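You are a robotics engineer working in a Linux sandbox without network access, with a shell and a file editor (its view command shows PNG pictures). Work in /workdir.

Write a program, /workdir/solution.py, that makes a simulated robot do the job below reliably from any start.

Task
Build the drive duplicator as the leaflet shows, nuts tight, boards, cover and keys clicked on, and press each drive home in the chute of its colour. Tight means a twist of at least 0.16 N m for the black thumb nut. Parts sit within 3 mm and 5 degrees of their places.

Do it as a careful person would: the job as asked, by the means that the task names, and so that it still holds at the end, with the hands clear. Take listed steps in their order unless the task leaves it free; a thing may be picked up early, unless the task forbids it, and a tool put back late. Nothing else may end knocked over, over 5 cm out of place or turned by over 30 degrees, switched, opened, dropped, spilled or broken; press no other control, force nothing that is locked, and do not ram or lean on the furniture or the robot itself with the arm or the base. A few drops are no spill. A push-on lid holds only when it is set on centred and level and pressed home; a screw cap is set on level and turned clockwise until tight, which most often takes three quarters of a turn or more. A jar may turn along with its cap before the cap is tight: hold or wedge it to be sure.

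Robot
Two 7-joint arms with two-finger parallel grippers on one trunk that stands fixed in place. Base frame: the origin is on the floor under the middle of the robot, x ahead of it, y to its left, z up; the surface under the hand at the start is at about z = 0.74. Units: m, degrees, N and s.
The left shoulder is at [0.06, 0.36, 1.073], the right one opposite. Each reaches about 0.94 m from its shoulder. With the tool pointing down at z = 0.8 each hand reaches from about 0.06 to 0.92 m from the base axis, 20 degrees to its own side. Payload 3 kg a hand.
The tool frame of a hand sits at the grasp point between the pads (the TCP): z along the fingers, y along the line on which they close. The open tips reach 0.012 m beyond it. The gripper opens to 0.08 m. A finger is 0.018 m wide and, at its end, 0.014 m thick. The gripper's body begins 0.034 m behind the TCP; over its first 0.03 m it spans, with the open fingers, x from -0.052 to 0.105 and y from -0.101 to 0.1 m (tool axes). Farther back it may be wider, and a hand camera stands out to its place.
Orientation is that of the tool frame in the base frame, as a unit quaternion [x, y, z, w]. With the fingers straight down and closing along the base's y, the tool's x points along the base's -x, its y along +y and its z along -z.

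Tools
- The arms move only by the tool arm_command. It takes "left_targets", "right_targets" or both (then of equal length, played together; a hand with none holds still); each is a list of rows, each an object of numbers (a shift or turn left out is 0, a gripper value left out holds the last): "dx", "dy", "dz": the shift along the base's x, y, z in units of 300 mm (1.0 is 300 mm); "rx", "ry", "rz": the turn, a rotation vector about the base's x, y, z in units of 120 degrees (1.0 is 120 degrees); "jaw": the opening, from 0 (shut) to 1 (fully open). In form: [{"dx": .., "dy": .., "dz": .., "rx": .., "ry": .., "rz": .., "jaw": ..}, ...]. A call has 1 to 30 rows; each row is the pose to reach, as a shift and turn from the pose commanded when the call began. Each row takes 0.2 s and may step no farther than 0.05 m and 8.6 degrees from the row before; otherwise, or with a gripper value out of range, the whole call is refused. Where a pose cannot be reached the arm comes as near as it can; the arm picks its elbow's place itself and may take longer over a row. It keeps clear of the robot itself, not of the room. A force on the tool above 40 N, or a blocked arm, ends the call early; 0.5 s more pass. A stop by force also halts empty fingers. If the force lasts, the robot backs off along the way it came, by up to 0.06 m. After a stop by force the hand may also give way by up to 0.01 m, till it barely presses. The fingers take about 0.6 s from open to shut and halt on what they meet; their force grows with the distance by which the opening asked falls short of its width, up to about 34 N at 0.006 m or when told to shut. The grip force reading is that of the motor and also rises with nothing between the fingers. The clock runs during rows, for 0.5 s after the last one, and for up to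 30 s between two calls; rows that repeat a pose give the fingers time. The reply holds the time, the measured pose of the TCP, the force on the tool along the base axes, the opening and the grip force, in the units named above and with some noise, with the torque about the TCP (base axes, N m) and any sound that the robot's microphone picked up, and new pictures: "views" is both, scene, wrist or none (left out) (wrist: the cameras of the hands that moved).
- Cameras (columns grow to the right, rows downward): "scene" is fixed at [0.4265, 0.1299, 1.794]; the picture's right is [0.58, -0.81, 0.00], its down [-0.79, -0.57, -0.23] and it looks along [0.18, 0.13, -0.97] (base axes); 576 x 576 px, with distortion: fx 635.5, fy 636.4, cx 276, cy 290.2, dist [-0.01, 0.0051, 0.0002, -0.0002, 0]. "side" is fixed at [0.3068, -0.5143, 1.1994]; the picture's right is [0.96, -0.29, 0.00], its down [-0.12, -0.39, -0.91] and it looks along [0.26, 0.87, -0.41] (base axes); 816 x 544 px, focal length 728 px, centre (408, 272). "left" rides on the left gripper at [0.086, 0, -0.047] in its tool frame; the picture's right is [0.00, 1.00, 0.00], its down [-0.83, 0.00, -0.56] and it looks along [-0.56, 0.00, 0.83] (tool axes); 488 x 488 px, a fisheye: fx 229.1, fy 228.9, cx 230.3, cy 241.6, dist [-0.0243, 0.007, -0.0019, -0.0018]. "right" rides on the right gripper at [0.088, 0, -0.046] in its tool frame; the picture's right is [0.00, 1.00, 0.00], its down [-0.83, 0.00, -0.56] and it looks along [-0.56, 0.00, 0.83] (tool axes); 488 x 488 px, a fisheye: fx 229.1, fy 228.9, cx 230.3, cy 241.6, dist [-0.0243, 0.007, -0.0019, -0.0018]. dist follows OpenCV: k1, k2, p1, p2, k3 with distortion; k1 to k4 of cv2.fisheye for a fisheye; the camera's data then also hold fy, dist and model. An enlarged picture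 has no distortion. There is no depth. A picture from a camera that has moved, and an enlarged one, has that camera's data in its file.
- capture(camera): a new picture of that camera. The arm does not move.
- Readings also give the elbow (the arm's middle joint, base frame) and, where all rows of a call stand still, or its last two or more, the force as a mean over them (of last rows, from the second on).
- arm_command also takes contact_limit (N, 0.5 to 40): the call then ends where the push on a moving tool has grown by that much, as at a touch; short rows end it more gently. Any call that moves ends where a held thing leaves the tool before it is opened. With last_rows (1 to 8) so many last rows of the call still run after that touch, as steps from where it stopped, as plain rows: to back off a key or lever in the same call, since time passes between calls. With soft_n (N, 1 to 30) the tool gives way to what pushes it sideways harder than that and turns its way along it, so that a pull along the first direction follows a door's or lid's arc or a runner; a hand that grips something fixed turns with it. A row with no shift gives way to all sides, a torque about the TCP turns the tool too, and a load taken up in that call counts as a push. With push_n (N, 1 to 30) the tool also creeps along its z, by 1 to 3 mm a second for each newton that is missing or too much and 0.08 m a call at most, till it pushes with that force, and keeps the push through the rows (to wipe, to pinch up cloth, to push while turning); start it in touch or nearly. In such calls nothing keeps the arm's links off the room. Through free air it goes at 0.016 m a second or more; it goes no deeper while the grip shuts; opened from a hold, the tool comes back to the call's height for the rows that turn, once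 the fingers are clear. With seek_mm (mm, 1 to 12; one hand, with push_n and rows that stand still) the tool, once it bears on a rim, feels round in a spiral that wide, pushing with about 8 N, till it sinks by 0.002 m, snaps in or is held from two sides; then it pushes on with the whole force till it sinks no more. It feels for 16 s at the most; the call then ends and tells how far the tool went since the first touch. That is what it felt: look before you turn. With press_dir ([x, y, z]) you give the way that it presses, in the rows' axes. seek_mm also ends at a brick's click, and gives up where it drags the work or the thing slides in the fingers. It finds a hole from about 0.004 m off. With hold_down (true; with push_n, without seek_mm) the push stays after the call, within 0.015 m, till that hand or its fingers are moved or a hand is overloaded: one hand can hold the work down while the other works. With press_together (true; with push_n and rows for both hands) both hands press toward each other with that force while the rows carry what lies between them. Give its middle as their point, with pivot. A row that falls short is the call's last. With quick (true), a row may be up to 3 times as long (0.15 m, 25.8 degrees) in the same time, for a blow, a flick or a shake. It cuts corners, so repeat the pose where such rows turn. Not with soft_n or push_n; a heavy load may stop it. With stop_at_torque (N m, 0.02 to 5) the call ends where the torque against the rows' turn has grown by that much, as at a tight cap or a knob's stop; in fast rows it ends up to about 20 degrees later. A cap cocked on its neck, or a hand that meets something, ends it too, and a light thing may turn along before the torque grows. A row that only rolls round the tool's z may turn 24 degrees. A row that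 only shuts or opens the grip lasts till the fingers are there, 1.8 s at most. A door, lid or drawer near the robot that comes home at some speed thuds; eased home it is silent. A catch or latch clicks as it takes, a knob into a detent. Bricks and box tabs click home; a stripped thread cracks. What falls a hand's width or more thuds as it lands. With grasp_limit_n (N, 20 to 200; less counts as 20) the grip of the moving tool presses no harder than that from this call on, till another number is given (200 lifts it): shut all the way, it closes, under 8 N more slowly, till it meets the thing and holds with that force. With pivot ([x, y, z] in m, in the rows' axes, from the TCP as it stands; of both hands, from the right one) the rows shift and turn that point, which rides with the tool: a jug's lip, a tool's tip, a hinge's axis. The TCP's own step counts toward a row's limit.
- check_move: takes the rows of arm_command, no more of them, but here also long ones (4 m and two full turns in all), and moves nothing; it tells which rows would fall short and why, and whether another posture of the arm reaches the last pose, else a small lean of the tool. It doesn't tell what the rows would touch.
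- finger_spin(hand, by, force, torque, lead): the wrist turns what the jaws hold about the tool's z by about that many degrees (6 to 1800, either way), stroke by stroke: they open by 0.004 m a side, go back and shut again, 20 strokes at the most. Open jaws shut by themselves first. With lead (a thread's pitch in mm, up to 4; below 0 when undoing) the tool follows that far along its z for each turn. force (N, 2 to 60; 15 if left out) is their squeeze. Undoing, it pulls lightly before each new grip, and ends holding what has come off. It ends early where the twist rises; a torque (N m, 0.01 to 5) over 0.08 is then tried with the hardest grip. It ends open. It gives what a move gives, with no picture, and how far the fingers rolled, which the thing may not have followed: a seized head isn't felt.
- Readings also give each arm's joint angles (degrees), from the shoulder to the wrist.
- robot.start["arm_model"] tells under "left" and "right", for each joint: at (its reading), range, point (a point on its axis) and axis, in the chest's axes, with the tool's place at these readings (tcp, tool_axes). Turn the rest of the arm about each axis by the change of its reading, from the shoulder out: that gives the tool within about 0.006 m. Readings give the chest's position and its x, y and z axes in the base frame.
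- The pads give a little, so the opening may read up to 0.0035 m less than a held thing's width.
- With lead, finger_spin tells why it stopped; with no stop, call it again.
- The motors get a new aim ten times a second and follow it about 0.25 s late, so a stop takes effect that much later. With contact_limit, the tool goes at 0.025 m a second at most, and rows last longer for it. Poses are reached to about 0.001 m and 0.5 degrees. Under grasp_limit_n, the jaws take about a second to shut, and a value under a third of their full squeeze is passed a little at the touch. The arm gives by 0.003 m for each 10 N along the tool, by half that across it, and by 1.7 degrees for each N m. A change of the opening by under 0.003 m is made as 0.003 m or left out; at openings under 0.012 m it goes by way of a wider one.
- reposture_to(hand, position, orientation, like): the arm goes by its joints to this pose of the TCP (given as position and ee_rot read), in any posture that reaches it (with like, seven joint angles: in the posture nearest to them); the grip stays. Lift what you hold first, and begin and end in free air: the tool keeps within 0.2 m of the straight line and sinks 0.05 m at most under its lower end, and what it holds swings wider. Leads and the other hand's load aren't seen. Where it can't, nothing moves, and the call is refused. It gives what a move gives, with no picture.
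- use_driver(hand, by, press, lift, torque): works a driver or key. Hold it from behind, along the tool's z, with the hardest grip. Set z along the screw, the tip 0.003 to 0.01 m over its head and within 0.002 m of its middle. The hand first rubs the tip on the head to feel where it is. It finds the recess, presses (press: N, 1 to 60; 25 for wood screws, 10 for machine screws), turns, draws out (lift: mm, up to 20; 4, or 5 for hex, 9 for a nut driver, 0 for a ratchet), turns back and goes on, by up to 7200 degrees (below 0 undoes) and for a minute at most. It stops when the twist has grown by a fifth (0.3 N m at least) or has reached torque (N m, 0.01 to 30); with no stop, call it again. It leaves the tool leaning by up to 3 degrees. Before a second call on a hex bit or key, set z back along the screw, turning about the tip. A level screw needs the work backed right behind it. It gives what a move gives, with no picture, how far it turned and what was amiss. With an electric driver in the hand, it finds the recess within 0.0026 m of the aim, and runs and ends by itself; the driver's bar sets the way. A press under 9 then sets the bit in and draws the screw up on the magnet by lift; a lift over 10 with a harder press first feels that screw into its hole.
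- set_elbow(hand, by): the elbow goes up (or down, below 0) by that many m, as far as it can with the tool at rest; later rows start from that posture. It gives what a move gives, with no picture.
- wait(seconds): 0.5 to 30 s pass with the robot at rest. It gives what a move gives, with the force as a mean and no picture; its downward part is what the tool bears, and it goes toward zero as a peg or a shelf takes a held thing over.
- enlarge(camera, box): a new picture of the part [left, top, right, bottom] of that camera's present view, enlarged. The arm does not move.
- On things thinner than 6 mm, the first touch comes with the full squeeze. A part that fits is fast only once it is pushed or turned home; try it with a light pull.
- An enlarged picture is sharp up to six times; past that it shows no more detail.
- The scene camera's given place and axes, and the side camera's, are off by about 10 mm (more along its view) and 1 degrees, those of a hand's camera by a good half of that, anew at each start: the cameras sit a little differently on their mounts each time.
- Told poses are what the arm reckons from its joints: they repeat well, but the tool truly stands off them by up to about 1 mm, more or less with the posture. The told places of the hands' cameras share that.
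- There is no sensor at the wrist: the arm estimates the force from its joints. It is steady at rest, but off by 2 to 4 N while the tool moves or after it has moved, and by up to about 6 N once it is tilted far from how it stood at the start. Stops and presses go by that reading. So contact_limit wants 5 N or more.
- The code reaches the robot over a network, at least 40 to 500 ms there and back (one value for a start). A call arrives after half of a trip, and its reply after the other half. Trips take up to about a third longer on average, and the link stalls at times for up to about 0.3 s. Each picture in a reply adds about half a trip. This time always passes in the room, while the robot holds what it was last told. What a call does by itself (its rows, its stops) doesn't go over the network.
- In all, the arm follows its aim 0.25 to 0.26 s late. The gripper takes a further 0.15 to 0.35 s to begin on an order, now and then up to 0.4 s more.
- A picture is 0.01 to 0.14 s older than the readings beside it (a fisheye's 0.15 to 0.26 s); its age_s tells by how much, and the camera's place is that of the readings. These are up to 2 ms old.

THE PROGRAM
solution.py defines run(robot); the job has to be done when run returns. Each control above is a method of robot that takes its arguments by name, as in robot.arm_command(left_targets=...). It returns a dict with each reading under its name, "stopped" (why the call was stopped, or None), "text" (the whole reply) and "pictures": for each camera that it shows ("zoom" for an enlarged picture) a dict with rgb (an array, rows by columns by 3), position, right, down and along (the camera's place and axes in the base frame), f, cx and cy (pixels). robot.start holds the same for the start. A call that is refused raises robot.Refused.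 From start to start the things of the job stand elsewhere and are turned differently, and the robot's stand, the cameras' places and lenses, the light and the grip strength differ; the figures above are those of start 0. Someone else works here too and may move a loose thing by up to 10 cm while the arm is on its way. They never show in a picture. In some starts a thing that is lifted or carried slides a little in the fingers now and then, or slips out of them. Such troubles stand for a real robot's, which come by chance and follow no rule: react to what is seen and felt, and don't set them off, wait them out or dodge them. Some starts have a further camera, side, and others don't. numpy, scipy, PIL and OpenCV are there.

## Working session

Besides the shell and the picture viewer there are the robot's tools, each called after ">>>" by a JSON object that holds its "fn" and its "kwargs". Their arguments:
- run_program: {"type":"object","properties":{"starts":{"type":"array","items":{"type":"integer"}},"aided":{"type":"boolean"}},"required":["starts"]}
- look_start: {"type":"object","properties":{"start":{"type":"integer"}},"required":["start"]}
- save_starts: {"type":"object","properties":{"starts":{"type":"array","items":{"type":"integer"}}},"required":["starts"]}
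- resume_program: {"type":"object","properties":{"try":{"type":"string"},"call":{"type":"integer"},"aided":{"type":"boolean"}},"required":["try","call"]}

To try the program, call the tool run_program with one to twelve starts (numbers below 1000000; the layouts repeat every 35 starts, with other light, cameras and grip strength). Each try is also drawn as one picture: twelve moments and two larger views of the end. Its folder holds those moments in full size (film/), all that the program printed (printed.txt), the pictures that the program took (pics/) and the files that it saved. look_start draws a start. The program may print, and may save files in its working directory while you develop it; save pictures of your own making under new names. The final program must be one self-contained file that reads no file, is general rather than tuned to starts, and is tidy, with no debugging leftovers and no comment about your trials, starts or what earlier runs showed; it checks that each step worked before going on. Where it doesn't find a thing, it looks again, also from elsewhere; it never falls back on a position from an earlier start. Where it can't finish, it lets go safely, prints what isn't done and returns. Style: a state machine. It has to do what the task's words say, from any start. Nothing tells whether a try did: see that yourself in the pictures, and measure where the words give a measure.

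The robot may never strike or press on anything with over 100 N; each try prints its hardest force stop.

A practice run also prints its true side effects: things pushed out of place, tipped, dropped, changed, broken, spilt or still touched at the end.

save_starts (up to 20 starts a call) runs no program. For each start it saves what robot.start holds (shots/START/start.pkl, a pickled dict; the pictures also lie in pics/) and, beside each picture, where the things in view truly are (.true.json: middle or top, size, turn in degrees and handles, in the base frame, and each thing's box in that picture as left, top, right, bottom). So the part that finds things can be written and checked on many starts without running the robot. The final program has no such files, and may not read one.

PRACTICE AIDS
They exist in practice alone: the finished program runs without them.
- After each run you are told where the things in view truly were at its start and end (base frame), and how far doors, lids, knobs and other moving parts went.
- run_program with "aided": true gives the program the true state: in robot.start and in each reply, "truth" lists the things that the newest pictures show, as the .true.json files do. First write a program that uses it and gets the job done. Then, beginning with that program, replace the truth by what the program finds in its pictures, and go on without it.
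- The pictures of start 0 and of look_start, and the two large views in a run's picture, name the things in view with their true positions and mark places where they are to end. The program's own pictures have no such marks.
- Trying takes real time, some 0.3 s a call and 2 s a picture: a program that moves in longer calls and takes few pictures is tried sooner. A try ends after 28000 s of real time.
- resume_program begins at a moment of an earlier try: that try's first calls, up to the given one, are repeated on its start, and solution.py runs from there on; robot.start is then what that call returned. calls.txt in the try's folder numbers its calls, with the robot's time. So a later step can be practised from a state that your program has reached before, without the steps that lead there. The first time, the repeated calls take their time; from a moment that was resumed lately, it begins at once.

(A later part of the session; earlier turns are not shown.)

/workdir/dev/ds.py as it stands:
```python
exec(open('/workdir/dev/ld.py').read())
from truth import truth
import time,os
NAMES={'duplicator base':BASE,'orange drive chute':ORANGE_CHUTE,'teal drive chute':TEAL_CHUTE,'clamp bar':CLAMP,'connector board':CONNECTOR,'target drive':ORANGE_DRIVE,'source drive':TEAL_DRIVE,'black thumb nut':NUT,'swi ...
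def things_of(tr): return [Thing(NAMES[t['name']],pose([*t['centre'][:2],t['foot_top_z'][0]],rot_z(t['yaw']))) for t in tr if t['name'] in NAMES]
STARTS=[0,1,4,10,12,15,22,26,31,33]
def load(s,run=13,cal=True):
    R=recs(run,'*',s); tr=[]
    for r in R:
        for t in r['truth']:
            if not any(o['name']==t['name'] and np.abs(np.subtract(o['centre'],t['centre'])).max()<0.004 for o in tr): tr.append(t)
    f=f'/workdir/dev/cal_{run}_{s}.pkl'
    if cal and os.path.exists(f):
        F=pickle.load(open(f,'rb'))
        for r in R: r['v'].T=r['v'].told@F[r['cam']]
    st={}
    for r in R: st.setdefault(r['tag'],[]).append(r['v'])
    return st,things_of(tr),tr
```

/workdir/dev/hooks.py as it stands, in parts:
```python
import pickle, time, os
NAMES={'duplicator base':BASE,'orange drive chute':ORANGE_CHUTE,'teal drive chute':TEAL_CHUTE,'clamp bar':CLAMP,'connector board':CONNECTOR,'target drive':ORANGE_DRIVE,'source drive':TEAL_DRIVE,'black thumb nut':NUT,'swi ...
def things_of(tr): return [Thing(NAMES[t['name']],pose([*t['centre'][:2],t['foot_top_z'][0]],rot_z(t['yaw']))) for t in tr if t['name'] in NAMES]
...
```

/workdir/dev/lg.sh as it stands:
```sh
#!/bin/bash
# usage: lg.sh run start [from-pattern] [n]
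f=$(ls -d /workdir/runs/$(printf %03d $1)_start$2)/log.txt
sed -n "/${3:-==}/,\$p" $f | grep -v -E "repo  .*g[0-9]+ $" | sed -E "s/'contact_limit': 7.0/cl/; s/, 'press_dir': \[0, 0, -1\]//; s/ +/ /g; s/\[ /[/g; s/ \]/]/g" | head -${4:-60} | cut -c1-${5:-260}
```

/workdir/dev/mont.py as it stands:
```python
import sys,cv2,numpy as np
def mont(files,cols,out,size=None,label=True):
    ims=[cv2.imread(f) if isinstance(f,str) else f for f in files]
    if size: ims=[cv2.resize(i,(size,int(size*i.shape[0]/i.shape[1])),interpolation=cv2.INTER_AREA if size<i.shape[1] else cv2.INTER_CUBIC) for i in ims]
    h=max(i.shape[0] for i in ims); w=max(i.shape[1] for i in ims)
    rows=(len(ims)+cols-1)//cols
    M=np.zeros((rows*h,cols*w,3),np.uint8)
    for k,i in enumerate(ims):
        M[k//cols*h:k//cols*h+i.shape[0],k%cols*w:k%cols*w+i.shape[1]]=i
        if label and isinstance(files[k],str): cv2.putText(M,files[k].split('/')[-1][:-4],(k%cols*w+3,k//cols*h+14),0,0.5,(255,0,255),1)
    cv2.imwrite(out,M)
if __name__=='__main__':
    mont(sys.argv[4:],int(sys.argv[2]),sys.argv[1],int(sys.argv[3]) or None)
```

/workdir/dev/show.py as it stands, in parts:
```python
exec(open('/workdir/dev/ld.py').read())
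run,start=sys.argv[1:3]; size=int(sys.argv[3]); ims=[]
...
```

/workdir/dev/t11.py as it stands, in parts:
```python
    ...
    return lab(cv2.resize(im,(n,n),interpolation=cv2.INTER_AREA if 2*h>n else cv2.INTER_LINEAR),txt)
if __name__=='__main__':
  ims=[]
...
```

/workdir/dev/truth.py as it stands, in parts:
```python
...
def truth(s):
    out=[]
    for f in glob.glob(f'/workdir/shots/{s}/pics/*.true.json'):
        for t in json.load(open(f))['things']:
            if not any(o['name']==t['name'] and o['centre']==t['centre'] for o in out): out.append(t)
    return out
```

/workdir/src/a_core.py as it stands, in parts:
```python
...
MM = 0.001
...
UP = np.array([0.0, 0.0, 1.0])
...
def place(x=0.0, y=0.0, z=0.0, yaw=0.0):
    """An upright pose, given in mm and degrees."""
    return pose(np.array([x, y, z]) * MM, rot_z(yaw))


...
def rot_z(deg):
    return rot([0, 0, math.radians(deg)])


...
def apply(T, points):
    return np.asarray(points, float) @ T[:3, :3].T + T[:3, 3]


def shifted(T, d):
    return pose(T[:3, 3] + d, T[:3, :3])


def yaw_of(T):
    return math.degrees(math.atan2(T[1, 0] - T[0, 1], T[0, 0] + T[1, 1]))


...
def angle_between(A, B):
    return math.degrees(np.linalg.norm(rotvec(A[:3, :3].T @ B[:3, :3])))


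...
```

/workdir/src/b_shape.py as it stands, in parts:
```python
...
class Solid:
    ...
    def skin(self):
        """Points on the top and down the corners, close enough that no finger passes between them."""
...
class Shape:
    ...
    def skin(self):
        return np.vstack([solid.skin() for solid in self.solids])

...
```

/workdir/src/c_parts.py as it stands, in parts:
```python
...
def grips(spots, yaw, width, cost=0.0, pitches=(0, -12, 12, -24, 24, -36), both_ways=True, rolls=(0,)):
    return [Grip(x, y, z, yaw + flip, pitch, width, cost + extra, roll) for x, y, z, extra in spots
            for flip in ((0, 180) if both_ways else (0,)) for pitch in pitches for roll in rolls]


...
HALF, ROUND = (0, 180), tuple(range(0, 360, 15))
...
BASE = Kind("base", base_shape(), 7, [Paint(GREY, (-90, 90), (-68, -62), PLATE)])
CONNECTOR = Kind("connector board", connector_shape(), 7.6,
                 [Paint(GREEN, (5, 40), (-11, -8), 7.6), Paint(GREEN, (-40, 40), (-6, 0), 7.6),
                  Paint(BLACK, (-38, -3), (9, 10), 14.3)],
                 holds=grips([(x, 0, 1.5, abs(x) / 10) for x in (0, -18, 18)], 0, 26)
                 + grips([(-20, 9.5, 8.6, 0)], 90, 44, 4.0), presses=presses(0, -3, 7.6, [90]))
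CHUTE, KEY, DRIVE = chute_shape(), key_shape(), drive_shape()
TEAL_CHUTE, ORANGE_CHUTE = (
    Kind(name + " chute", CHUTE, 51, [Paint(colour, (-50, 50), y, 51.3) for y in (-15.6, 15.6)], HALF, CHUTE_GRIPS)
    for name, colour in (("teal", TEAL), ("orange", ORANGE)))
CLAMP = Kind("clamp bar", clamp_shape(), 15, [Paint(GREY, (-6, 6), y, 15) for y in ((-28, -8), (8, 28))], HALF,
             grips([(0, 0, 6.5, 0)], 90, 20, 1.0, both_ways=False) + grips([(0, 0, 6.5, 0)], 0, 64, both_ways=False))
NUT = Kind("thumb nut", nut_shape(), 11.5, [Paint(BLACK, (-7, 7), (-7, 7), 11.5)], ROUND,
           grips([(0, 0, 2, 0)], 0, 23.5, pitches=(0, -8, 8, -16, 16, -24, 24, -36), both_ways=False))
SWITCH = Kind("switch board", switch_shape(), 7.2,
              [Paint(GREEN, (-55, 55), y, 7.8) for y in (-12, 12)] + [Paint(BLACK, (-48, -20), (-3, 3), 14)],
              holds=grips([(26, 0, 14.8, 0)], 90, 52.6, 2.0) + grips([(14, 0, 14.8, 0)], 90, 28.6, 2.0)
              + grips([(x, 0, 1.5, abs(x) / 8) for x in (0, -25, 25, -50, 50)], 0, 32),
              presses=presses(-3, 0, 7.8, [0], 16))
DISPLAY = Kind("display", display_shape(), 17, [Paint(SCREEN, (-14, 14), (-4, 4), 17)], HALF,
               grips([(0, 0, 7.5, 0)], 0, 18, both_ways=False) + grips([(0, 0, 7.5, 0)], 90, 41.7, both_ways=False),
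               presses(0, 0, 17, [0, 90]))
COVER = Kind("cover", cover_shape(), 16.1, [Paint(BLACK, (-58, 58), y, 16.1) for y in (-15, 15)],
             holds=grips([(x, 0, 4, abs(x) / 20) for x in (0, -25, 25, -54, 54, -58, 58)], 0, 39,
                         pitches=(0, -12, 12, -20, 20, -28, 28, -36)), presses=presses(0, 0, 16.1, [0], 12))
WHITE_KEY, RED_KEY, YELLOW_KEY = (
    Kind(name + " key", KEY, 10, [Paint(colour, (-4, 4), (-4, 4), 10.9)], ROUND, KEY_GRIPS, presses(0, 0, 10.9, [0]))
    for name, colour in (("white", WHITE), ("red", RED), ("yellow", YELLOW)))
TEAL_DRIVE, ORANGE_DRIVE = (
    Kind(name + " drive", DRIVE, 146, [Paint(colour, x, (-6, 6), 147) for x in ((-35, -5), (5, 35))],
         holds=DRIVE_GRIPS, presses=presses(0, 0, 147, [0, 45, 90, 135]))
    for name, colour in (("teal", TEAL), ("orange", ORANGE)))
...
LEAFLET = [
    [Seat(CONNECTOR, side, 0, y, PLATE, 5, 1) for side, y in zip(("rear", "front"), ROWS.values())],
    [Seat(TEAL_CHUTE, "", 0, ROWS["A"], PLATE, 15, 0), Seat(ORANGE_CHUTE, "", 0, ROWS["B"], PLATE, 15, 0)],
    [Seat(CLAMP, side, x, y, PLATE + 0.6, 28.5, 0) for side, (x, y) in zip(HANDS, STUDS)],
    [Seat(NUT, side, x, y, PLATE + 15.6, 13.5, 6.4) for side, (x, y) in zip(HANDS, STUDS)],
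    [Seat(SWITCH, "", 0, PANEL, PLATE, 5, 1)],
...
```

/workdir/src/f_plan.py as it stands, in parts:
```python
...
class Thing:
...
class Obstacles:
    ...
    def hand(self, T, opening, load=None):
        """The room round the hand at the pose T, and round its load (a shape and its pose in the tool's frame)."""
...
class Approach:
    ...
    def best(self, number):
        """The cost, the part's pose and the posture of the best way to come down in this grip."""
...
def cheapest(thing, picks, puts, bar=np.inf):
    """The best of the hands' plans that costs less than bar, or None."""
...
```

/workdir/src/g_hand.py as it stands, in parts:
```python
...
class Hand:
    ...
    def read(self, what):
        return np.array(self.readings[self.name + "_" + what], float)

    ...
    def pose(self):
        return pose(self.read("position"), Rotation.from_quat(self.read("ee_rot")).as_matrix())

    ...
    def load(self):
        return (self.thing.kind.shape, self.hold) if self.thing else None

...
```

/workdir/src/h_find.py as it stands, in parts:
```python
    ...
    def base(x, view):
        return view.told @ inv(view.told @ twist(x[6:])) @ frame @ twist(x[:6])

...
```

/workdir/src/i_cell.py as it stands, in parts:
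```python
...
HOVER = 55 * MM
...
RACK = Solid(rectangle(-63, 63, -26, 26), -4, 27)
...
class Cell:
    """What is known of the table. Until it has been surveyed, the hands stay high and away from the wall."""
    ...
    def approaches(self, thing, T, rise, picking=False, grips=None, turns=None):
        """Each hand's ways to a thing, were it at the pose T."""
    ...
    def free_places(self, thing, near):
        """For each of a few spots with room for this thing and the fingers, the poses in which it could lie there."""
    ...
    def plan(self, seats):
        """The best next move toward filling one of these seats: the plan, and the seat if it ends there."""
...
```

```bash
cd /workdir && cat dev/ld.py dev/truth.py dev/t19.py; dev/lg.sh 17 0 "== cover" 40 220; ls dev/cache; python3 -c "
import json
d=json.load(open('shots/0/pics/000_scene.true.json'))
print(json.dumps(d)[:3000])"
```

```text
import sys,glob,pickle
sys.path.insert(0,'/workdir/dev')
for _p in sorted(glob.glob('/workdir/src/*.py')):
    exec(compile(open(_p).read(),_p,'exec'))
from mont import mont
np.set_printoptions(precision=3,suppress=True,linewidth=170)
def recs(run,pat='*',start='*'):
    out=[]
    for f in sorted(glob.glob(f'/workdir/runs/{int(run):03d}_start{start}/p[0-9]*_{pat}.pkl')):
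        r=pickle.load(open(f,'rb'))
        if r['pic']['rgb'].ndim<3: r['pic']['rgb']=cv2.imdecode(r['pic']['rgb'],1)
        r['v']=View(r['pic'])
        if 'fix' in r: r['v'].T=r['v'].told@r['fix']; r['v'].tool=r['tool']; r['v'].screens=[(PALM if a else FINGER,T,g) for a,T,g in r['screens']]
        r['tag']=r['tag']; r['n']=int(f.split('/')[-1][1:].split('_')[0]); out.append(r)
    return out
def bgr(v): return np.ascontiguousarray((v.rgb if hasattr(v,'rgb') else v)[...,::-1])
def lab(im,t):
    im=im.copy(); cv2.putText(im,str(t),(3,14),0,0.5,(255,0,255),1); return im
def draw(v,items,im=None,match=False):
    im=bgr(v).copy() if im is None else im
    for shape,T,*scr in items:
        o=Outline(v,shape,T,scr[0] if scr else (),most=3000)
        if len(o.index)<1: continue
        o.match(max(2,0.5*o.scale))
        for u,f,t in zip(o.uv,o.offset,o.trust):
            ok=abs(f)<0.7+0.25*o.scale and t>0.3
            x,y=int(round(u[0])),int(round(u[1]))
            im[y:y+1,x:x+1]=(255,0,255) if ok else (0,255,255)
    return im
def ortho(v,T,x0,x1,y0,y1,z,res,grid=5,plane='xy'):
    xs=np.arange(x0,x1,res);ys=np.arange(y1,y0,-res);X,Y=np.meshgrid(xs,ys);Z=np.full(X.shape,z)
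    G=np.stack({'xy':[X,Y,Z],'xz':[X,Z,Y],'yz':[Z,X,Y]}[plane],-1)*MM
    uv=v.project(apply(T,G)).astype(np.float32)
    im=cv2.remap(bgr(v),uv[...,0],uv[...,1],cv2.INTER_CUBIC)
    im=(255*(im/255.)**0.75).astype(np.uint8)
    if grid:
        for x in np.arange(math.ceil(x0/grid)*grid,x1,grid):
            for y in np.arange(math.ceil(y0/grid)*grid,y1,grid):
                cv2.drawMarker(im,(int(round((x-x0)/res)),int(round((y1-y)/res))),(255,0,255),cv2.MARKER_CROSS,3)
            if x%(2*grid)==0: cv2.putText(im,'%g'%x,(int((x-x0)/res)-8,im.shape[0]-3),0,0.4,(255,0,255),1)
        for y in np.arange(math.ceil(y0/grid)*grid,y1,grid): cv2.putText(im,'%g'%y,(0,int((y1-y)/res)+4),0,0.4,(255,0,255),1)
    return im
def truthpose(r,name,k=0):
    t=[t for t in r['truth'] if t['name']==name][k]
    return pose([*t['centre'][:2],t['foot_top_z'][0]],rot_z(t['yaw']))
import json,glob,os
def truth(s):
    out=[]
    for f in glob.glob(f'/workdir/shots/{s}/pics/*.true.json'):
        for t in json.load(open(f))['things']:
            if not any(o['name']==t['name'] and o['centre']==t['centre'] for o in out): out.append(t)
    return out
exec(open('/workdir/dev/ds.py').read())
def st2(views,win,a_max,sharp,uniq,floor):
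    first = views[0]
    uv = np.stack(np.meshgrid(*(np.arange(0, n, 2.0) for n in first.size)), -1)
    rays, eye = first.rays(uv), first.T[:3, 3]
    valid = (rays[..., 2] < -0.55) & ((rays @ first.tool[:3, :3]) @ (0.2, 0, 1) > 0.1) & clear_of_hand(first, uv)
    rays /= -np.minimum(rays[..., 2:], -0.4)
    fine = np.float32(np.stack(np.meshgrid(*(np.arange(n) / 8 for n in first.size)), -1))
    def power(image): return cv2.blur(total(image * image), (win, win))[::2, ::2]
    own, *rest = (image - cv2.GaussianBlur(image, (0, 0), floor) for image in (smoothed(view, 0.7) for view in views))
    detail = power(own)
    drops = 1 / np.linspace(1 / (eye[2] - TABLE + 0.04), 1 / (eye[2] - TABLE - 0.22), 80)
    costs = np.zeros((len(drops), *detail.shape), np.float32)
    for cost, drop in zip(costs, drops):
        for view, image in zip(views[1:], rest):
            seen = sample(image, sample(np.float32(view.project(eye + drop * rays[::4, ::4])), fine))
            cost += power(own - seen) / (detail + 2e-4) / len(rest)
    best = np.clip(costs.argmin(0), 3, len(drops) - 4)
    far, before, at, after, near = (np.take_along_axis(costs, best[None] + k, 0)[0] for k in (-3, -1, 0, 1, 3))
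    for k in range(-4, 5): np.put_along_axis(costs, np.clip(best[None] + k, 0, len(drops) - 1), 9, 0)
    valid &= (detail > 4e-4) & (at < a_max) & (np.minimum(far, near) > at + sharp) & (costs.min(0) > uniq * at + 0.08)
    level = best + np.clip(0.5 * (before - after) / np.maximum(before - 2 * at + after, 1e-6), -1, 1)
    points = eye + rays[valid] * np.interp(level[valid], np.arange(len(drops)), drops)[:, None]
    return points[points[:, 2] > TABLE + 8 * MM]
def cols(points,things,n,cell):
    for thing in things:
        points = points[box_room(apply(inv(thing.T), points), thing.kind.shape.low, thing.kind.shape.high) > 10 * MM]
    from scipy.spatial import cKDTree
    c=cKDTree(points).query_ball_point(points,cell*MM,return_length=True)
    return points[c>=n]
rows=[]
for s in (0,22):
    st,th,tr=load(s,15); C=pickle.load(open(f'/workdir/runs/015_start{s}/cell.pkl','rb')); F=pickle.load(open(f'/workdir/runs/015_start{s}/cal.pkl','rb'))
    K=[k for k in st if k.startswith('over')]
    for k in K:
        for v in st[k]: v.T=v.told@F['left' if k[4]=='l' else 'right']
    kinds={k.name:k for k in NAMES.values()}; th=[Thing(kinds[n],T) for n,T in C['things']]
    bg=np.zeros((330,270,3),np.float32); wsum=np.zeros((330,270,1),np.float32)+1e-9
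    X,Y=np.meshgrid(0.25+np.arange(270)*.003,0.6-np.arange(330)*.003); G=np.stack([X,Y,0*X+TABLE],-1)
    for k in K:
        v=st[k][0]; uv=v.project(G); w=(clear_of_hand(v,uv)*np.exp(-np.linalg.norm(G[...,:2]-v.T[:2,3],axis=-1)*60))[...,None]
        bg+=w*sample(bgr(v),uv); wsum+=w
    ims=[]
    for par,n in (((7,0.3,0.2,2,3),5),((5,0.3,0.15,1.8,6),6),((7,0.5,0.12,1.5,3),8),((5,0.25,0.08,1.6,10),8)):
        P=np.vstack([st2([v for v in st[k] if v.model],*par) for k in K]); c=cols(P,th,n,7)
        im=(bg/wsum).astype(np.uint8)
        for p in c[np.argsort(c[:,2])]:
            h=(p[2]-TABLE)/0.12; cv2.circle(im,(int((p[0]-.25)/.003),int((.6-p[1])/.003)),1,(int(255*(1-min(h,1))),0,int(255*min(h,1))),-1)
        ims.append(im)
    rows.append(np.hstack(ims))
cv2.imwrite('/workdir/v/a.png',np.vstack(rows))
== cover -> cover left cost 0.75 w 39.00 at [0. 0. 16.] z [0. 0. -1.] roll 0 call 238 pic 131 t 295
 #240 296.2 l arm_ [595.9 556.1 811.3] F [-0.2 0.9 -0.1] w49.1 g0 
 sight 0.94 0.68 true-est [-0.3 -0.9 -0.5] y-0.4 foot0.0
 #242 297.6 l arm_ [595.5 555.9 791.3] F [-1. 1.9 1.3] w49.1 g0 
 #243 299.8 l arm_ {cl} [595.5 555.8 755.6] F [-0.6 1.1 1.4] w49.1 g0 
 #244 301.2 l arm_ [595.5 555.8 755.8] F [-0.6 1.2 1.3] w38.9 g34 
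 #245 302.5 l arm_ [595.1 555.8 811.6] F [-0.4 1.4 -1.4] w28.8 g0 
!! TROUBLE in pick : the cover did not come up
1e39d72236.pkl
56aaed3c5a.pkl
{"time_s": 0.0, "things": [{"name": "duplicator base", "centre": [0.637, 0.275, 0.759], "size": [0.208, 0.15, 0.039], "yaw": -87.0, "tilt": 0, "foot_top_z": [0.74, 0.779], "box": [191, 214, 345, 353]}, {"name": "orange drive chute", "centre": [0.751, 0.283, 0.766], "size": [0.196, 0.035, 0.052], "yaw": -90.0, "tilt": 0, "foot_top_z": [0.74, 0.792], "box": [252, 188, 356, 264]}, {"name": "teal drive chute", "centre": [0.825, 0.225, 0.766], "size": [0.196, 0.035, 0.052], "yaw": -85.0, "tilt": 0, "foot_top_z": [0.74, 0.792], "box": [302, 176, 411, 245]}, {"name": "clamp bar", "centre": [0.414, 0.524, 0.747], "size": [0.02, 0.064, 0.015], "yaw": 52.0, "tilt": 0, "foot_top_z": [0.74, 0.755], "box": [46, 294, 84, 318]}, {"name": "clamp bar", "centre": [0.467, 0.417, 0.747], "size": [0.02, 0.064, 0.015], "yaw": 78.0, "tilt": 0, "foot_top_z": [0.74, 0.755], "box": [116, 299, 155, 334]}, {"name": "connector board", "centre": [0.458, 0.033, 0.747], "size": [0.09, 0.026, 0.015], "yaw": 11.0, "tilt": 0, "foot_top_z": [0.74, 0.755], "box": [311, 431, 348, 493]}, {"name": "target drive", "centre": [0.674, 0.072, 0.817], "size": [0.102, 0.026, 0.147], "yaw": -119.0, "tilt": 0, "foot_top_z": [0.744, 0.891], "box": [364, 283, 428, 364]}, {"name": "connector board", "centre": [0.565, -0.017, 0.747], "size": [0.09, 0.026, 0.015], "yaw": -179.0, "tilt": 0, "foot_top_z": [0.74, 0.755], "box": [380, 394, 417, 438]}, {"name": "source drive", "centre": [0.719, 0.047, 0.817], "size": [0.102, 0.026, 0.147], "yaw": -119.0, "tilt": 0, "foot_top_z": [0.744, 0.891], "box": [396, 267, 460, 349]}, {"name": "black thumb nut", "centre": [0.832, 0.089, 0.746], "size":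 [0.024, 0.024, 0.012], "yaw": -109.0, "tilt": 0, "foot_top_z": [0.74, 0.752], "box": [419, 243, 434, 259]}, {"name": "black thumb nut", "centre": [0.453, 0.143, 0.746], "size": [0.024, 0.024, 0.012], "yaw": 93.0, "tilt": 0, "foot_top_z": [0.74, 0.752], "box": [263, 416, 278, 431]}, {"name": "switch board", "centre": [0.844, 0.598, 0.751], "size": [0.12, 0.032, 0.022], "yaw": 48.0, "tilt": 0, "foot_top_z": [0.74, 0.762], "box": [169, 55, 201, 120]}, {"name": "display module", "centre": [0.449, 0.277, 0.748], "size": [0.042, 0.018, 0.017], "yaw": 18.0, "tilt": 0, "foot_top_z": [0.74, 0.757], "box": [189, 361, 209, 391]}, {"name": "switch cover", "centre": [0.596, 0.556, 0.748], "size": [0.127, 0.039, 0.016], "yaw": 84.0, "tilt": 0, "foot_top_z": [0.74, 0.756], "box": [81, 176, 153, 241]}, {"name": "white key cap", "centre": [0.529, 0.225, 0.746], "size": [0.015, 0.015, 0.011], "yaw": 67.0, "tilt": 0, "foot_top_z": [0.74, 0.751], "box": [251, 348, 260, 358]}, {"name": "red key cap", "centre": [0.688, 0.42, 0.746], "size": [0.015, 0.015, 0.011], "yaw": -158.0, "tilt": 0, "foot_top_z": [0.74, 0.751], "box": [210, 205, 220, 215]}]}
```

```bash
cd /workdir && dev/lg.sh 18 1 "== display" 30 200; dev/lg.sh 18 1 "== conn" 40 200; grep -n "release" -A4 runs/016_start1/solution.py | head -40
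```

```text
== display -> display left cost 0.85 w 18.00 at [0. 0. 20.] z [0. 0. -1.] roll 0 call 626 pic 144 t 1106
 #629 935.7 l arm_ [639.7 417.6 814.8] F [-1.6 -0.6 -1.] w27.8 g0 
 sight 1.00 0.75 true-est [-0.4 0.7 -0.2] y0.6 foot0.0
 #631 937.2 l arm_ [640.1 417.7 804.5] F [-2.2 0.2 0.7] w27.8 g0 
 #632 939.7 l arm_ {cl} [639.9 417.8 759.9] F [-0.3 0.2 0.2] w27.8 g0 
 #633 941.3 l arm_ [639.8 417.9 759.9] F [0. 0.4 -0.2] w17.0 g34 
 #634 942.4 l arm_ [640.1 417.4 814.5] F [-0.2 0.2 -1.3] w17.0 g33 
 align 0.91 0.69 [-0.55 0.34 0.36 -0.23 0.5 0.33] true-est [-0.5 2.5 0.4] y0.7 foot35.0 base true-est [0.6 1.8 -0.1] y1.2 foot0.0
 #642 951.5 l arm_ [633.8 169.7 789.7] F [-1.3 1.1 0.9] w17.0 g33 
 #643 953.2 l arm_ {cl} [633.9 169.6 779.2] F [-1.6 1.4 1.6] w17.0 g33 
 touch 1.18 true-est [-0.1 1. -0.3] y0.2 foot19.0 inB [-33.4 -47.2 19.] y-1.0
 #645 957.5 l arm_ {'push_n': 28.0} [634.3 169.8 777.9] F [-13.2 4.5 26.7] w17.0 g33 heard: snap
 push -0.12 true-est [-0.6 0.7 -0.] y0.1 foot18.0 inB [-33.4 -47.2 18.] y-1.0
 #646 959.8 l arm_ [633.8 169.8 777.8] F [-4.9 0.6 0.4] w21.6 g0 
 #647 961.0 l arm_ [634.3 169.8 820.5] F [0. -1.1 -0.8] w22.1 g0 
 inspect 0.93 [0.96 0.12 -0.24 0.68 0.26 -0.32] true-est [-0.4 2.2 -0.2] y0.3 foot18.0 inB [-34.4 -47.2 18.] y-1.0
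!! TROUBLE in choose : no way was found to fit the cover
 #655 996.0 l arm_ [634.1 169.8 874.9] F [-0.9 0.1 -0.9] w22.1 g0 
 #658 1002.3 l arm_ [694.7 192.7 1065.9] F [0.1 0.6 -1.8] w79.9 g0 
!! TROUBLE in choose : no way was found to fit the cover
 #689 1058.1 r arm_ [544.8 67.1 1066.8] F [-0.1 1.8 0.8] w79.9 g0 
!! TROUBLE in choose : no way was found to fit the cover
!! TROUBLE in choose : no way was found to fit the cover
!! TROUBLE in choose : no way was found to fit the cover
!! TROUBLE in choose : no way was found to fit the cover
!! TROUBLE in choose : no way was found to fit the cover
!! TROUBLE in choose : no way was found to fit the cover
== connector board -> front connector board left cost 1.16 w 26.00 at [2. 0. 15.] z [-0.21 0. -0.98] roll 0 call 0 pic 0 t 1
 #4 10.5 l arm_ [515.8 -104.3 809.4] F [-0.8 -0.3 0.1] w36.0 g0 
 sight 0.68 0.62 true-est [1.6 1.7 0.1] y0.5 foot0.0
 #6 11.9 l arm_ [515.9 -104.6 800.3] F [-1.5 -0.8 -0.2] w36.0 g0 
 #7 14.6 l arm_ {cl} [516. -104.6 755.3] F [-0.7 0. 0.1] w36.0 g0 
 #8 15.9 l arm_ [515.9 -104.6 755.3] F [-0.5 -0.1 0.3] w25.2 g33 
 #9 17.0 l arm_ [515.1 -104.3 809.9] F [0.8 0.2 -2.9] w25.2 g32 
 align 0.76 0.79 [-0.14 0.37 0.43 0.32 -0.14 0.39] true-est [-0.9 1.5 0.3] y0.3 foot25.0 base true-est [-0.6 1.8 -0.2] y0.1 foot0.0
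 #17 25.2 l arm_ [685. 130.1 775.5] F [0.3 0.1 -0.7] w25.2 g34 
 #18 26.8 l arm_ {cl} [685. 130.4 766.7] F [-0.4 -0.2 0.3] w25.2 g34 
 touch 1.20 true-est [-0.5 1. -0.4] y0.4 foot11.0 inB [-0.2 5. 11.] y0.0
 #20 31.2 l arm_ {'push_n': 28.0} [684.9 130.8 765.5] F [-12.9 5.7 26.6] w25.2 g33 heard: snap
 push -0.01 true-est [-0.3 0.8 -0.1] y0.3 foot10.0 inB [-0.2 5. 10.] y0.0
 #21 33.6 l arm_ [684.9 130.8 765.5] F [-0.1 -0.5 -0.1] w30.2 g0 
 #22 34.8 l arm_ [685. 131.3 806.4] F [0.2 0.1 -2.1] w30.2 g0 
 inspect 0.86 [0.07 -0.05 -0.27 -0.54 -0.28 -0.12] true-est [-0.4 1.9 -0.] y0.3 foot10.0 inB [-0.2 5. 10.] y0.0
== connector board -> rear connector board left cost 1.53 w 26.00 at [0. 0. 14.] z [0. 0. -1.] roll 0 call 28 pic 11 t 31
 #30 41.7 l arm_ [521.9 29.7 808.9] F [0.6 -0.5 -1.4] w36.2 g0 
 sight 0.84 0.60 true-est [-0.2 1.3 -0.2] y0.2 foot0.0
 #32 43.1 l arm_ [523.7 32.5 798.6] F [-0.1 -0.6 -0.6] w36.2 g0 
 #33 45.6 l arm_ {cl} [523.8 32. 753.3] F [0. -1.5 1.2] w36.2 g0 
 #34 47.2 l arm_ [523.9 31.9 753.5] F [0.1 -1.4 1.4] w25.2 g33 
 #35 48.3 l arm_ [524.3 32.6 808.4] F [1.2 -0.8 -1.9] w25.2 g34 
 align 0.73 0.73 [-0.68 0.46 0.07 0.57 0.02 0.49] true-est [-0.1 2.4 -0.2] y0.6 foot25.0 base true-est [-0.4 1.4 -0.6] y0.3 foot0.0
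 #45 57.1 l arm_ [729. 132.8 773.5] F [-1.5 -1.1 0.5] w25.2 g33 
 align 0.74 0.72 [-0.85 0.51 0.07 0.96 0.29 0.36] true-est [-0.2 2.1 0.2] y0.0 foot20.0 base true-est [-0.4 1.5 -0.6] y0.4 foot0.0
 #52 62.0 l arm_ [728.6 132.7 774.2] F [-1.3 -0.1 0.2] w25.2 g33 
 #53 63.7 l arm_ {cl} [728.8 131.9 765.1] F [-1.2 -0.4 -0.3] w25.2 g33 
 touch 1.20 true-est [-0.3 1. -0.5] y0.6 foot11.0 inB [0.3 49. 11.] y0.0
 #55 68.1 l arm_ {'push_n': 28.0} [728.9 131.9 763.4] F [-15.9 4.9 28.5] w25.2 g34 heard: snap
 push -0.50 true-est [-0.3 0.9 0.2] y0.5 foot10.0 inB [0.3 49. 10.] y0.0
 #56 70.3 l arm_ [728.8 131.9 763.4] F [-1.2 -0.9 0.1] w30.2 g0 
 #57 71.4 l arm_ [728.6 132. 802.7] F [-0.3 0.9 -1.5] w30.2 g0 
 inspect 0.82 [0.01 -0.08 -0.13 -0.62 0.06 -0.23] true-est [-0.3 1.5 -0.2] y0.5 foot10.0 inB [0.3 49. 10.] y0.0
== orange chute -> orange chute left cost 0.87 w 4.00 at [0. -16. 50.] z [0. 0. -1.] roll 0 call 63 pic 27 t 70
 #66 80.0 l arm_ [792.7 103.7 845.5] F [-0.6 -1.2 -2.6] w14.4 g0 
 sight 0.81 0.43 true-est [-0.3 1.5 -0.5] y0.3 foot0.0
 #69 81.9 l arm_ [794.9 103.9 836.6] F [0.4 -1.7 -1.5] w14.4 g0 
 #70 84.4 l arm_ {cl} [794.7 105.1 790.3] F [0.1 -0.8 0.] w14.4 g0 
 #71 86.0 l arm_ [794.8 105.2 790.5] F [0.3 -0.6 0.2] w3.1 g33 
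1716:        self.release(hand, plan.grip.opening)
1717-        return self.choose
1718-
1719:    def release(self, hand, opening):
1720-        hand.set_jaw(opening)
1721-        hand.thing = None
1722-        hand.lift(HOVER)
1723-
--
1756:        self.release(hand, plan.grip.width + RELEASE + MM)
1757-        plan.thing.T, plan.thing.seat = plan.goal, seat
1758-        return self.inspect
1759-
1760-    def tighten(self):
--
1769:        self.release(hand, plan.grip.width + 8 * MM)
1770-        plan.thing.T, plan.thing.seat = plan.goal, seat
1771-        return self.inspect
1772-
1773-    def inspect(self):
```

```bash
cd /workdir
cat > dev/feas2.py <<'EOF'
exec(open('/workdir/dev/ld.py').read())
exec(open('/workdir/dev/truth.py').read())
import time
NAMES={'duplicator base':BASE,'orange drive chute':ORANGE_CHUTE,'teal drive chute':TEAL_CHUTE,'clamp bar':CLAMP,'connector board':CONNECTOR,'target drive':ORANGE_DRIVE,'source drive':TEAL_DRIVE,'black thumb nut':NUT,'switch board':SWITCH,'display module':DISPLAY,'switch cover':COVER,'white key cap':WHITE_KEY,'red key cap':RED_KEY,'yellow key cap':YELLOW_KEY}
class Fake:
    class Refused(Exception): pass
    def __init__(s,n): s.start=pickle.load(open(f'/workdir/shots/{n}/start.pkl','rb'))
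def make(n):
    cell=Cell(Fake(n))
    th=[Thing(NAMES[t['name']],pose([*t['centre'][:2],t['foot_top_z'][0]],rot_z(t['yaw']))) for t in truth(n) if t['name'] in NAMES]
    cell.base=[t for t in th if t.kind is BASE][0]; cell.things=[t for t in th if t.kind is not BASE]
    cell.surveyed=True
    ymax=max(apply(t.T,t.kind.shape.corners)[:,1].max() for t in th)
    cell.wall=min(w for w in (.52,.572,.622,.672,9) if w>ymax)+.028
    cell.clutter=np.vstack([apply(t.T,RACK.skin()) for t in cell.things if t.kind.shape is DRIVE])
    return cell
def go(n,verbose=False):
    cell=make(n); out=[]
    for step in LEAFLET:
        seats=[s for s in step if any(t.kind is s.kind and not t.seat for t in cell.things)]
        while seats:
            t0=time.time(); plan,seat=cell.plan(seats)
            if not plan:
                out.append('FAIL:'+seats[0].name.replace(' ','_')); s=seats.pop(0)
                c=[t for t in cell.things if t.kind is s.kind and not t.seat]
                if c: c[0].T,c[0].seat=cell.base.T@s.T,s
                continue
            th=plan.thing
            if verbose: print(th.kind.name,'->',seat.name if seat else 'spot',plan.hand.name,'%.1f'%plan.cost,(plan.grip.T[:3,3]/MM).round(0),plan.grip.T[:3,2].round(2),plan.grip.roll,plan.grip.width,'%.1fs'%(time.time()-t0))
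            if plan.cost>6 or not seat: out.append('%s%s:%.0f%s'%('' if seat else '~',th.kind.name.replace(' ','_'),plan.cost,'r%d'%plan.grip.roll if plan.grip.roll else ''))
            if seat:
                T=cell.base.T@seat.T
                th.T,th.seat=min((T@place(yaw=u) for u in seat.kind.turns),key=lambda T:angle_between(T,plan.goal)),seat; seats.remove(seat)
                if seat.kind.presses:
                    ways=cell.approaches(th,shifted(th.T,seat.rest*UP),20*MM,grips=th.kind.presses)
                    if not cheapest(th,ways,ways): out.append('NOPRESS:'+seat.name.replace(' ','_'))
            else: th.T,th.relays=plan.goal,th.relays+1
    print(n,'base',cell.base.T[:2,3].round(2),'%.0f'%yaw_of(cell.base.T),'wall %.2f'%cell.wall,' '.join(out),flush=True)
if __name__=='__main__':
    v=sys.argv[1]=='v'
    for n in sys.argv[1+v:]: go(int(n),v)
EOF
python3 - <<'EOF'
import re
p='/workdir/src/c_parts.py'; s=open(p).read()
old=s[s.index('             holds=grips([(x, 0, 4, abs(x) / 20)'):s.index('WHITE_KEY, RED_KEY')]
new='''             holds=grips([(x, 0, 4, abs(x) / 20) for x in (0, -25, 25)], 0, 39)
             + grips([(x, 0, 2, 0) for x in (-62.5, 62.5)], 0, 39, 3.0, (-36, -30, -24, -18, 18, 24, 30, 36)),
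             presses=presses(0, 0, 16.1, [0], 12))
'''
s=s.replace(old,new); open(p,'w').write(s)
EOF
time python3 dev/feas2.py v 0 1
```

```text
connector board -> rear connector board left 1.2 [ 0.  0. 14.] [ 0.  0. -1.] 0 0.026000000000000002 0.4s
connector board -> front connector board left 1.5 [ 0.  0. 14.] [ 0.  0. -1.] 0 0.026000000000000002 0.1s
orange chute -> orange chute left 0.3 [ 0.  0. 48.] [ 0.  0. -1.] 0 0.035 0.3s
teal chute -> teal chute left 1.1 [ 0. 16. 50.] [ 0.  0. -1.] 0 0.004 0.2s
clamp bar -> left clamp bar left 2.3 [ 0.  0. 19.] [ 0.  0. -1.] 0 0.064 0.5s
clamp bar -> right clamp bar left 2.5 [ 0.  0. 19.] [ 0.  0. -1.] 0 0.064 0.1s
thumb nut -> right thumb nut left 0.4 [ 0.  0. 14.] [ 0.  0. -1.] 0 0.0235 0.6s
switch board -> spot left 11.9 [-2.  0. 15.] [ 0.21 -0.   -0.98] 0 0.032 1.9s
switch board -> switch board right 4.0 [26. -2. 28.] [ 0.    0.21 -0.98] 0 0.0526 0.3s
display -> display left 1.3 [ 0.  0. 20.] [ 0.  0. -1.] 0 0.018000000000000002 0.1s
cover -> cover left 8.4 [-68.   0.  16.] [ 0.5  -0.   -0.87] 0 0.039 0.3s
red key -> red key left 0.7 [ 0.  0. 14.] [ 0.  0. -1.] 0 0.015 1.5s
white key -> white key left 0.8 [ 0.  0. 14.] [ 0.  0. -1.] 0 0.015 0.8s
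orange drive -> orange drive left 0.4 [  0.   0. 138.] [ 0.  0. -1.] 0 0.025500000000000002 0.3s
teal drive -> teal drive left 1.8 [  0.   0. 138.] [ 0.  0. -1.] 0 0.025500000000000002 0.2s
0 base [0.64 0.28] -87 wall 0.70 FAIL:left_thumb_nut ~switch_board:12 NOPRESS:switch_board cover:8
connector board -> front connector board left 1.2 [ 2.  0. 15.] [-0.21  0.   -0.98] 0 0.026000000000000002 0.6s
connector board -> rear connector board left 1.5 [ 0.  0. 14.] [ 0.  0. -1.] 0 0.026000000000000002 0.1s
orange chute -> orange chute left 0.9 [  0. -16.  50.] [ 0.  0. -1.] 0 0.004 0.4s
teal chute -> teal chute left 4.5 [-53.  -3.  50.] [ 0.    0.28 -0.96] 0 0.004 0.2s
clamp bar -> left clamp bar left 2.0 [ 0.  0. 19.] [ 0.  0. -1.] 0 0.064 0.5s
clamp bar -> spot left 10.7 [-0. -2. 20.] [ 0.    0.21 -0.98] 0 0.02 0.9s
clamp bar -> right clamp bar right 2.0 [ 0.  0. 19.] [ 0.  0. -1.] 0 0.064 0.2s
thumb nut -> right thumb nut right 1.5 [ 0.  0. 14.] [ 0.  0. -1.] 0 0.0235 0.8s
thumb nut -> left thumb nut left 2.2 [ 0.  0. 14.] [ 0.  0. -1.] 0 0.0235 0.2s
switch board -> switch board left 4.1 [26.  2. 28.] [-0.   -0.21 -0.98] 0 0.0526 0.3s
display -> display left 0.8 [ 0.  0. 20.] [ 0.  0. -1.] 0 0.018000000000000002 0.1s
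cover -> cover left 8.4 [-68.   0.  16.] [ 0.5  -0.   -0.87] 0 0.039 0.6s
red key -> red key left 0.7 [ 0.  0. 14.] [ 0.  0. -1.] 0 0.015 1.1s
white key -> white key left 0.8 [ 0.  0. 14.] [ 0.  0. -1.] 0 0.015 0.5s
orange drive -> orange drive right 0.9 [  2.  -0. 139.] [-0.17  0.   -0.98] 0 0.025500000000000002 0.4s
teal drive -> spot left 22.6 [-35.   0. 137.] [ 0.87 -0.   -0.5 ] 0 0.025500000000000002 1.5s
teal drive -> teal drive left 1.9 [  0.   0. 138.] [ 0.  0. -1.] 0 0.025500000000000002 0.2s
1 base [0.68 0.13] -92 wall 0.55 ~clamp_bar:11 NOPRESS:switch_board cover:8 ~teal_drive:23
real	0m24.088s
user	0m24.051s
sys	0m0.060s
```

```bash
cd /workdir && cat > dev/t21.py <<'EOF'
__name__='x'
exec(open('/workdir/dev/feas2.py').read())
cell=make(0)
for step in LEAFLET[:3]:
    for s in step:
        c=[t for t in cell.things if t.kind is s.kind and not t.seat]; c[0].T,c[0].seat=cell.base.T@s.T,s
nuts=[t for t in cell.things if t.kind is NUT]
for seat in LEAFLET[3]:
  for th in nuts:
    puts=cell.approaches(th, shifted(cell.base.T @ seat.T, seat.rest * UP), seat.entry - seat.rest + 10 * MM, turns=HALF)
    picks=cell.approaches(th,th.T,HOVER,True)
    for p,k in zip(puts,picks): print(seat.name,th.T[:2,3],p.hand.name,p.costs[0],p.best(0)[0],'pick',[round(k.best(i)[0],1) for i in range(8)])
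print(cell.free_places(nuts[0],(0.5,0.15))[0])
EOF
python3 dev/t21.py
```

```text
left thumb nut [0.832 0.089] left [0.003 0.147] 0.05247254054671026 pick [inf, inf, inf, inf, inf, inf, inf, inf]
left thumb nut [0.832 0.089] right [inf inf] inf pick [inf, inf, inf, inf, inf, inf, inf, inf]
left thumb nut [0.453 0.143] left [0.003 0.147] 0.05247254054671026 pick [np.float64(0.3), np.float64(0.3), np.float64(0.3), np.float64(0.3), np.float64(0.3), np.float64(0.2), np.float64(0.3), np.float64(0.2)]
left thumb nut [0.453 0.143] right [inf inf] inf pick [np.float64(0.2), np.float64(0.2), np.float64(0.2), np.float64(0.2), np.float64(0.2), np.float64(0.2), np.float64(0.3), np.float64(0.3)]
right thumb nut [0.832 0.089] left [0.002 1.109] 0.05190649357985137 pick [inf, inf, inf, inf, inf, inf, inf, inf]
right thumb nut [0.832 0.089] right [inf inf] inf pick [inf, inf, inf, inf, inf, inf, inf, inf]
right thumb nut [0.453 0.143] left [0.002 1.109] 0.05190649357985137 pick [np.float64(0.3), np.float64(0.3), np.float64(0.3), np.float64(0.3), np.float64(0.3), np.float64(0.2), np.float64(0.3), np.float64(0.2)]
right thumb nut [0.453 0.143] right [inf inf] inf pick [np.float64(0.2), np.float64(0.2), np.float64(0.2), np.float64(0.2), np.float64(0.2), np.float64(0.2), np.float64(0.3), np.float64(0.3)]
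[array([[1.  , 0.  , 0.  , 0.52],
       [0.  , 1.  , 0.  , 0.1 ],
       [0.  , 0.  , 1.  , 0.74],
       [0.  , 0.  , 0.  , 1.  ]])]
```

```bash
cd /workdir && python3 - <<'EOF'
p='/workdir/src/c_parts.py'; s=open(p).read()
s=s.replace("presses=presses(-3, 0, 7.8, [0], 16))","presses=presses(-24, 0, 14, [0]))")
open(p,'w').write(s)
EOF
export OMP_NUM_THREADS=1 OPENBLAS_NUM_THREADS=1; (python3 dev/feas2.py $(seq 0 17) > /tmp/f1.txt &  python3 dev/feas2.py $(seq 18 34) > /tmp/f2.txt; wait); cat /tmp/f1.txt /tmp/f2.txt
```

```text
0 base [0.64 0.28] -87 wall 0.70 FAIL:left_thumb_nut ~switch_board:12 cover:8
1 base [0.68 0.13] -92 wall 0.55 ~clamp_bar:11 cover:8 ~teal_drive:23
2 base [0.66 0.14] -94 wall 0.55 ~cover:15 cover:8 teal_drive:25r10
3 base [0.63 0.14] 98 wall 0.60 ~clamp_bar:11 ~display:11 ~cover:15 cover:8
4 base [0.61 0.1 ] -19 wall 0.55 cover:9 ~teal_drive:18
5 base [0.64 0.15] -90 wall 0.60 FAIL:right_clamp_bar FAIL:right_thumb_nut cover:8
6 base [0.59 0.12] -95 wall 0.55 ~thumb_nut:8 ~cover:15 cover:8
7 base [0.67 0.19] -85 wall 0.60 cover:9
8 base [0.65 0.12] -99 wall 0.55 cover:8 teal_drive:28r15
9 base [0.66 0.12] -86 wall 0.55 ~thumb_nut:8 ~switch_board:11 cover:8
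10 base [0.67 0.14] -90 wall 0.60 FAIL:teal_chute cover:8 teal_drive:35r20
11 base [0.67 0.11] -95 wall 0.55 ~cover:15 cover:8
12 base [0.66 0.01] 0 wall 0.55 cover:9 teal_drive:23r-10
13 base [0.63 0.15] -87 wall 0.65 cover:8
14 base [0.66 0.17] -81 wall 0.65 ~clamp_bar:11 cover:8 teal_drive:13
15 base [0.52 0.1 ] -60 wall 0.55 connector_board:6 ~thumb_nut:8 FAIL:display FAIL:cover
16 base [0.63 0.17] -99 wall 0.55 ~clamp_bar:11 cover:8
17 base [0.65 0.17] -90 wall 0.60 FAIL:right_thumb_nut ~cover:15 cover:8
18 base [0.62 0.16] -90 wall 0.55 cover:9
19 base [0.64 0.12] -92 wall 0.55 ~thumb_nut:8 cover:8 teal_drive:6
20 base [0.65 0.17] -90 wall 0.60 ~thumb_nut:8 FAIL:left_thumb_nut FAIL:display cover:8
21 base [0.6  0.16] -9 wall 0.55 ~cover:15 cover:8 teal_drive:7
22 base [0.44 0.17] -173 wall 0.55 ~display:8 cover:9
23 base [0.67 0.13] -87 wall 0.55 ~clamp_bar:11 FAIL:cover
24 base [0.61 0.23] -97 wall 0.65 ~thumb_nut:8 ~thumb_nut:8 ~switch_board:15 cover:9
25 base [0.6  0.09] -87 wall 0.55 ~thumb_nut:8 cover:8
26 base [0.66 0.17] -90 wall 0.55 ~cover:15 cover:8
27 base [0.63 0.17] -94 wall 0.60 FAIL:left_thumb_nut cover:8 FAIL:red_key
28 base [0.6  0.16] -95 wall 0.60 ~thumb_nut:8 ~cover:20 cover:8
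29 base [0.6 0.1] -83 wall 0.55 ~thumb_nut:8 ~cover:15 cover:8
30 base [0.67 0.09] -93 wall 0.55 FAIL:teal_chute ~thumb_nut:8 cover:8 teal_drive:18r5
31 base [0.54 0.09] 3 wall 0.55 clamp_bar:8 cover:8 teal_drive:20r-5
32 base [0.62 0.16] -90 wall 0.60 ~clamp_bar:10 cover:8
33 base [0.69 0.23] -92 wall 0.65 FAIL:right_clamp_bar cover:8
34 base [0.63 0.16] -96 wall 0.65 cover:8
```

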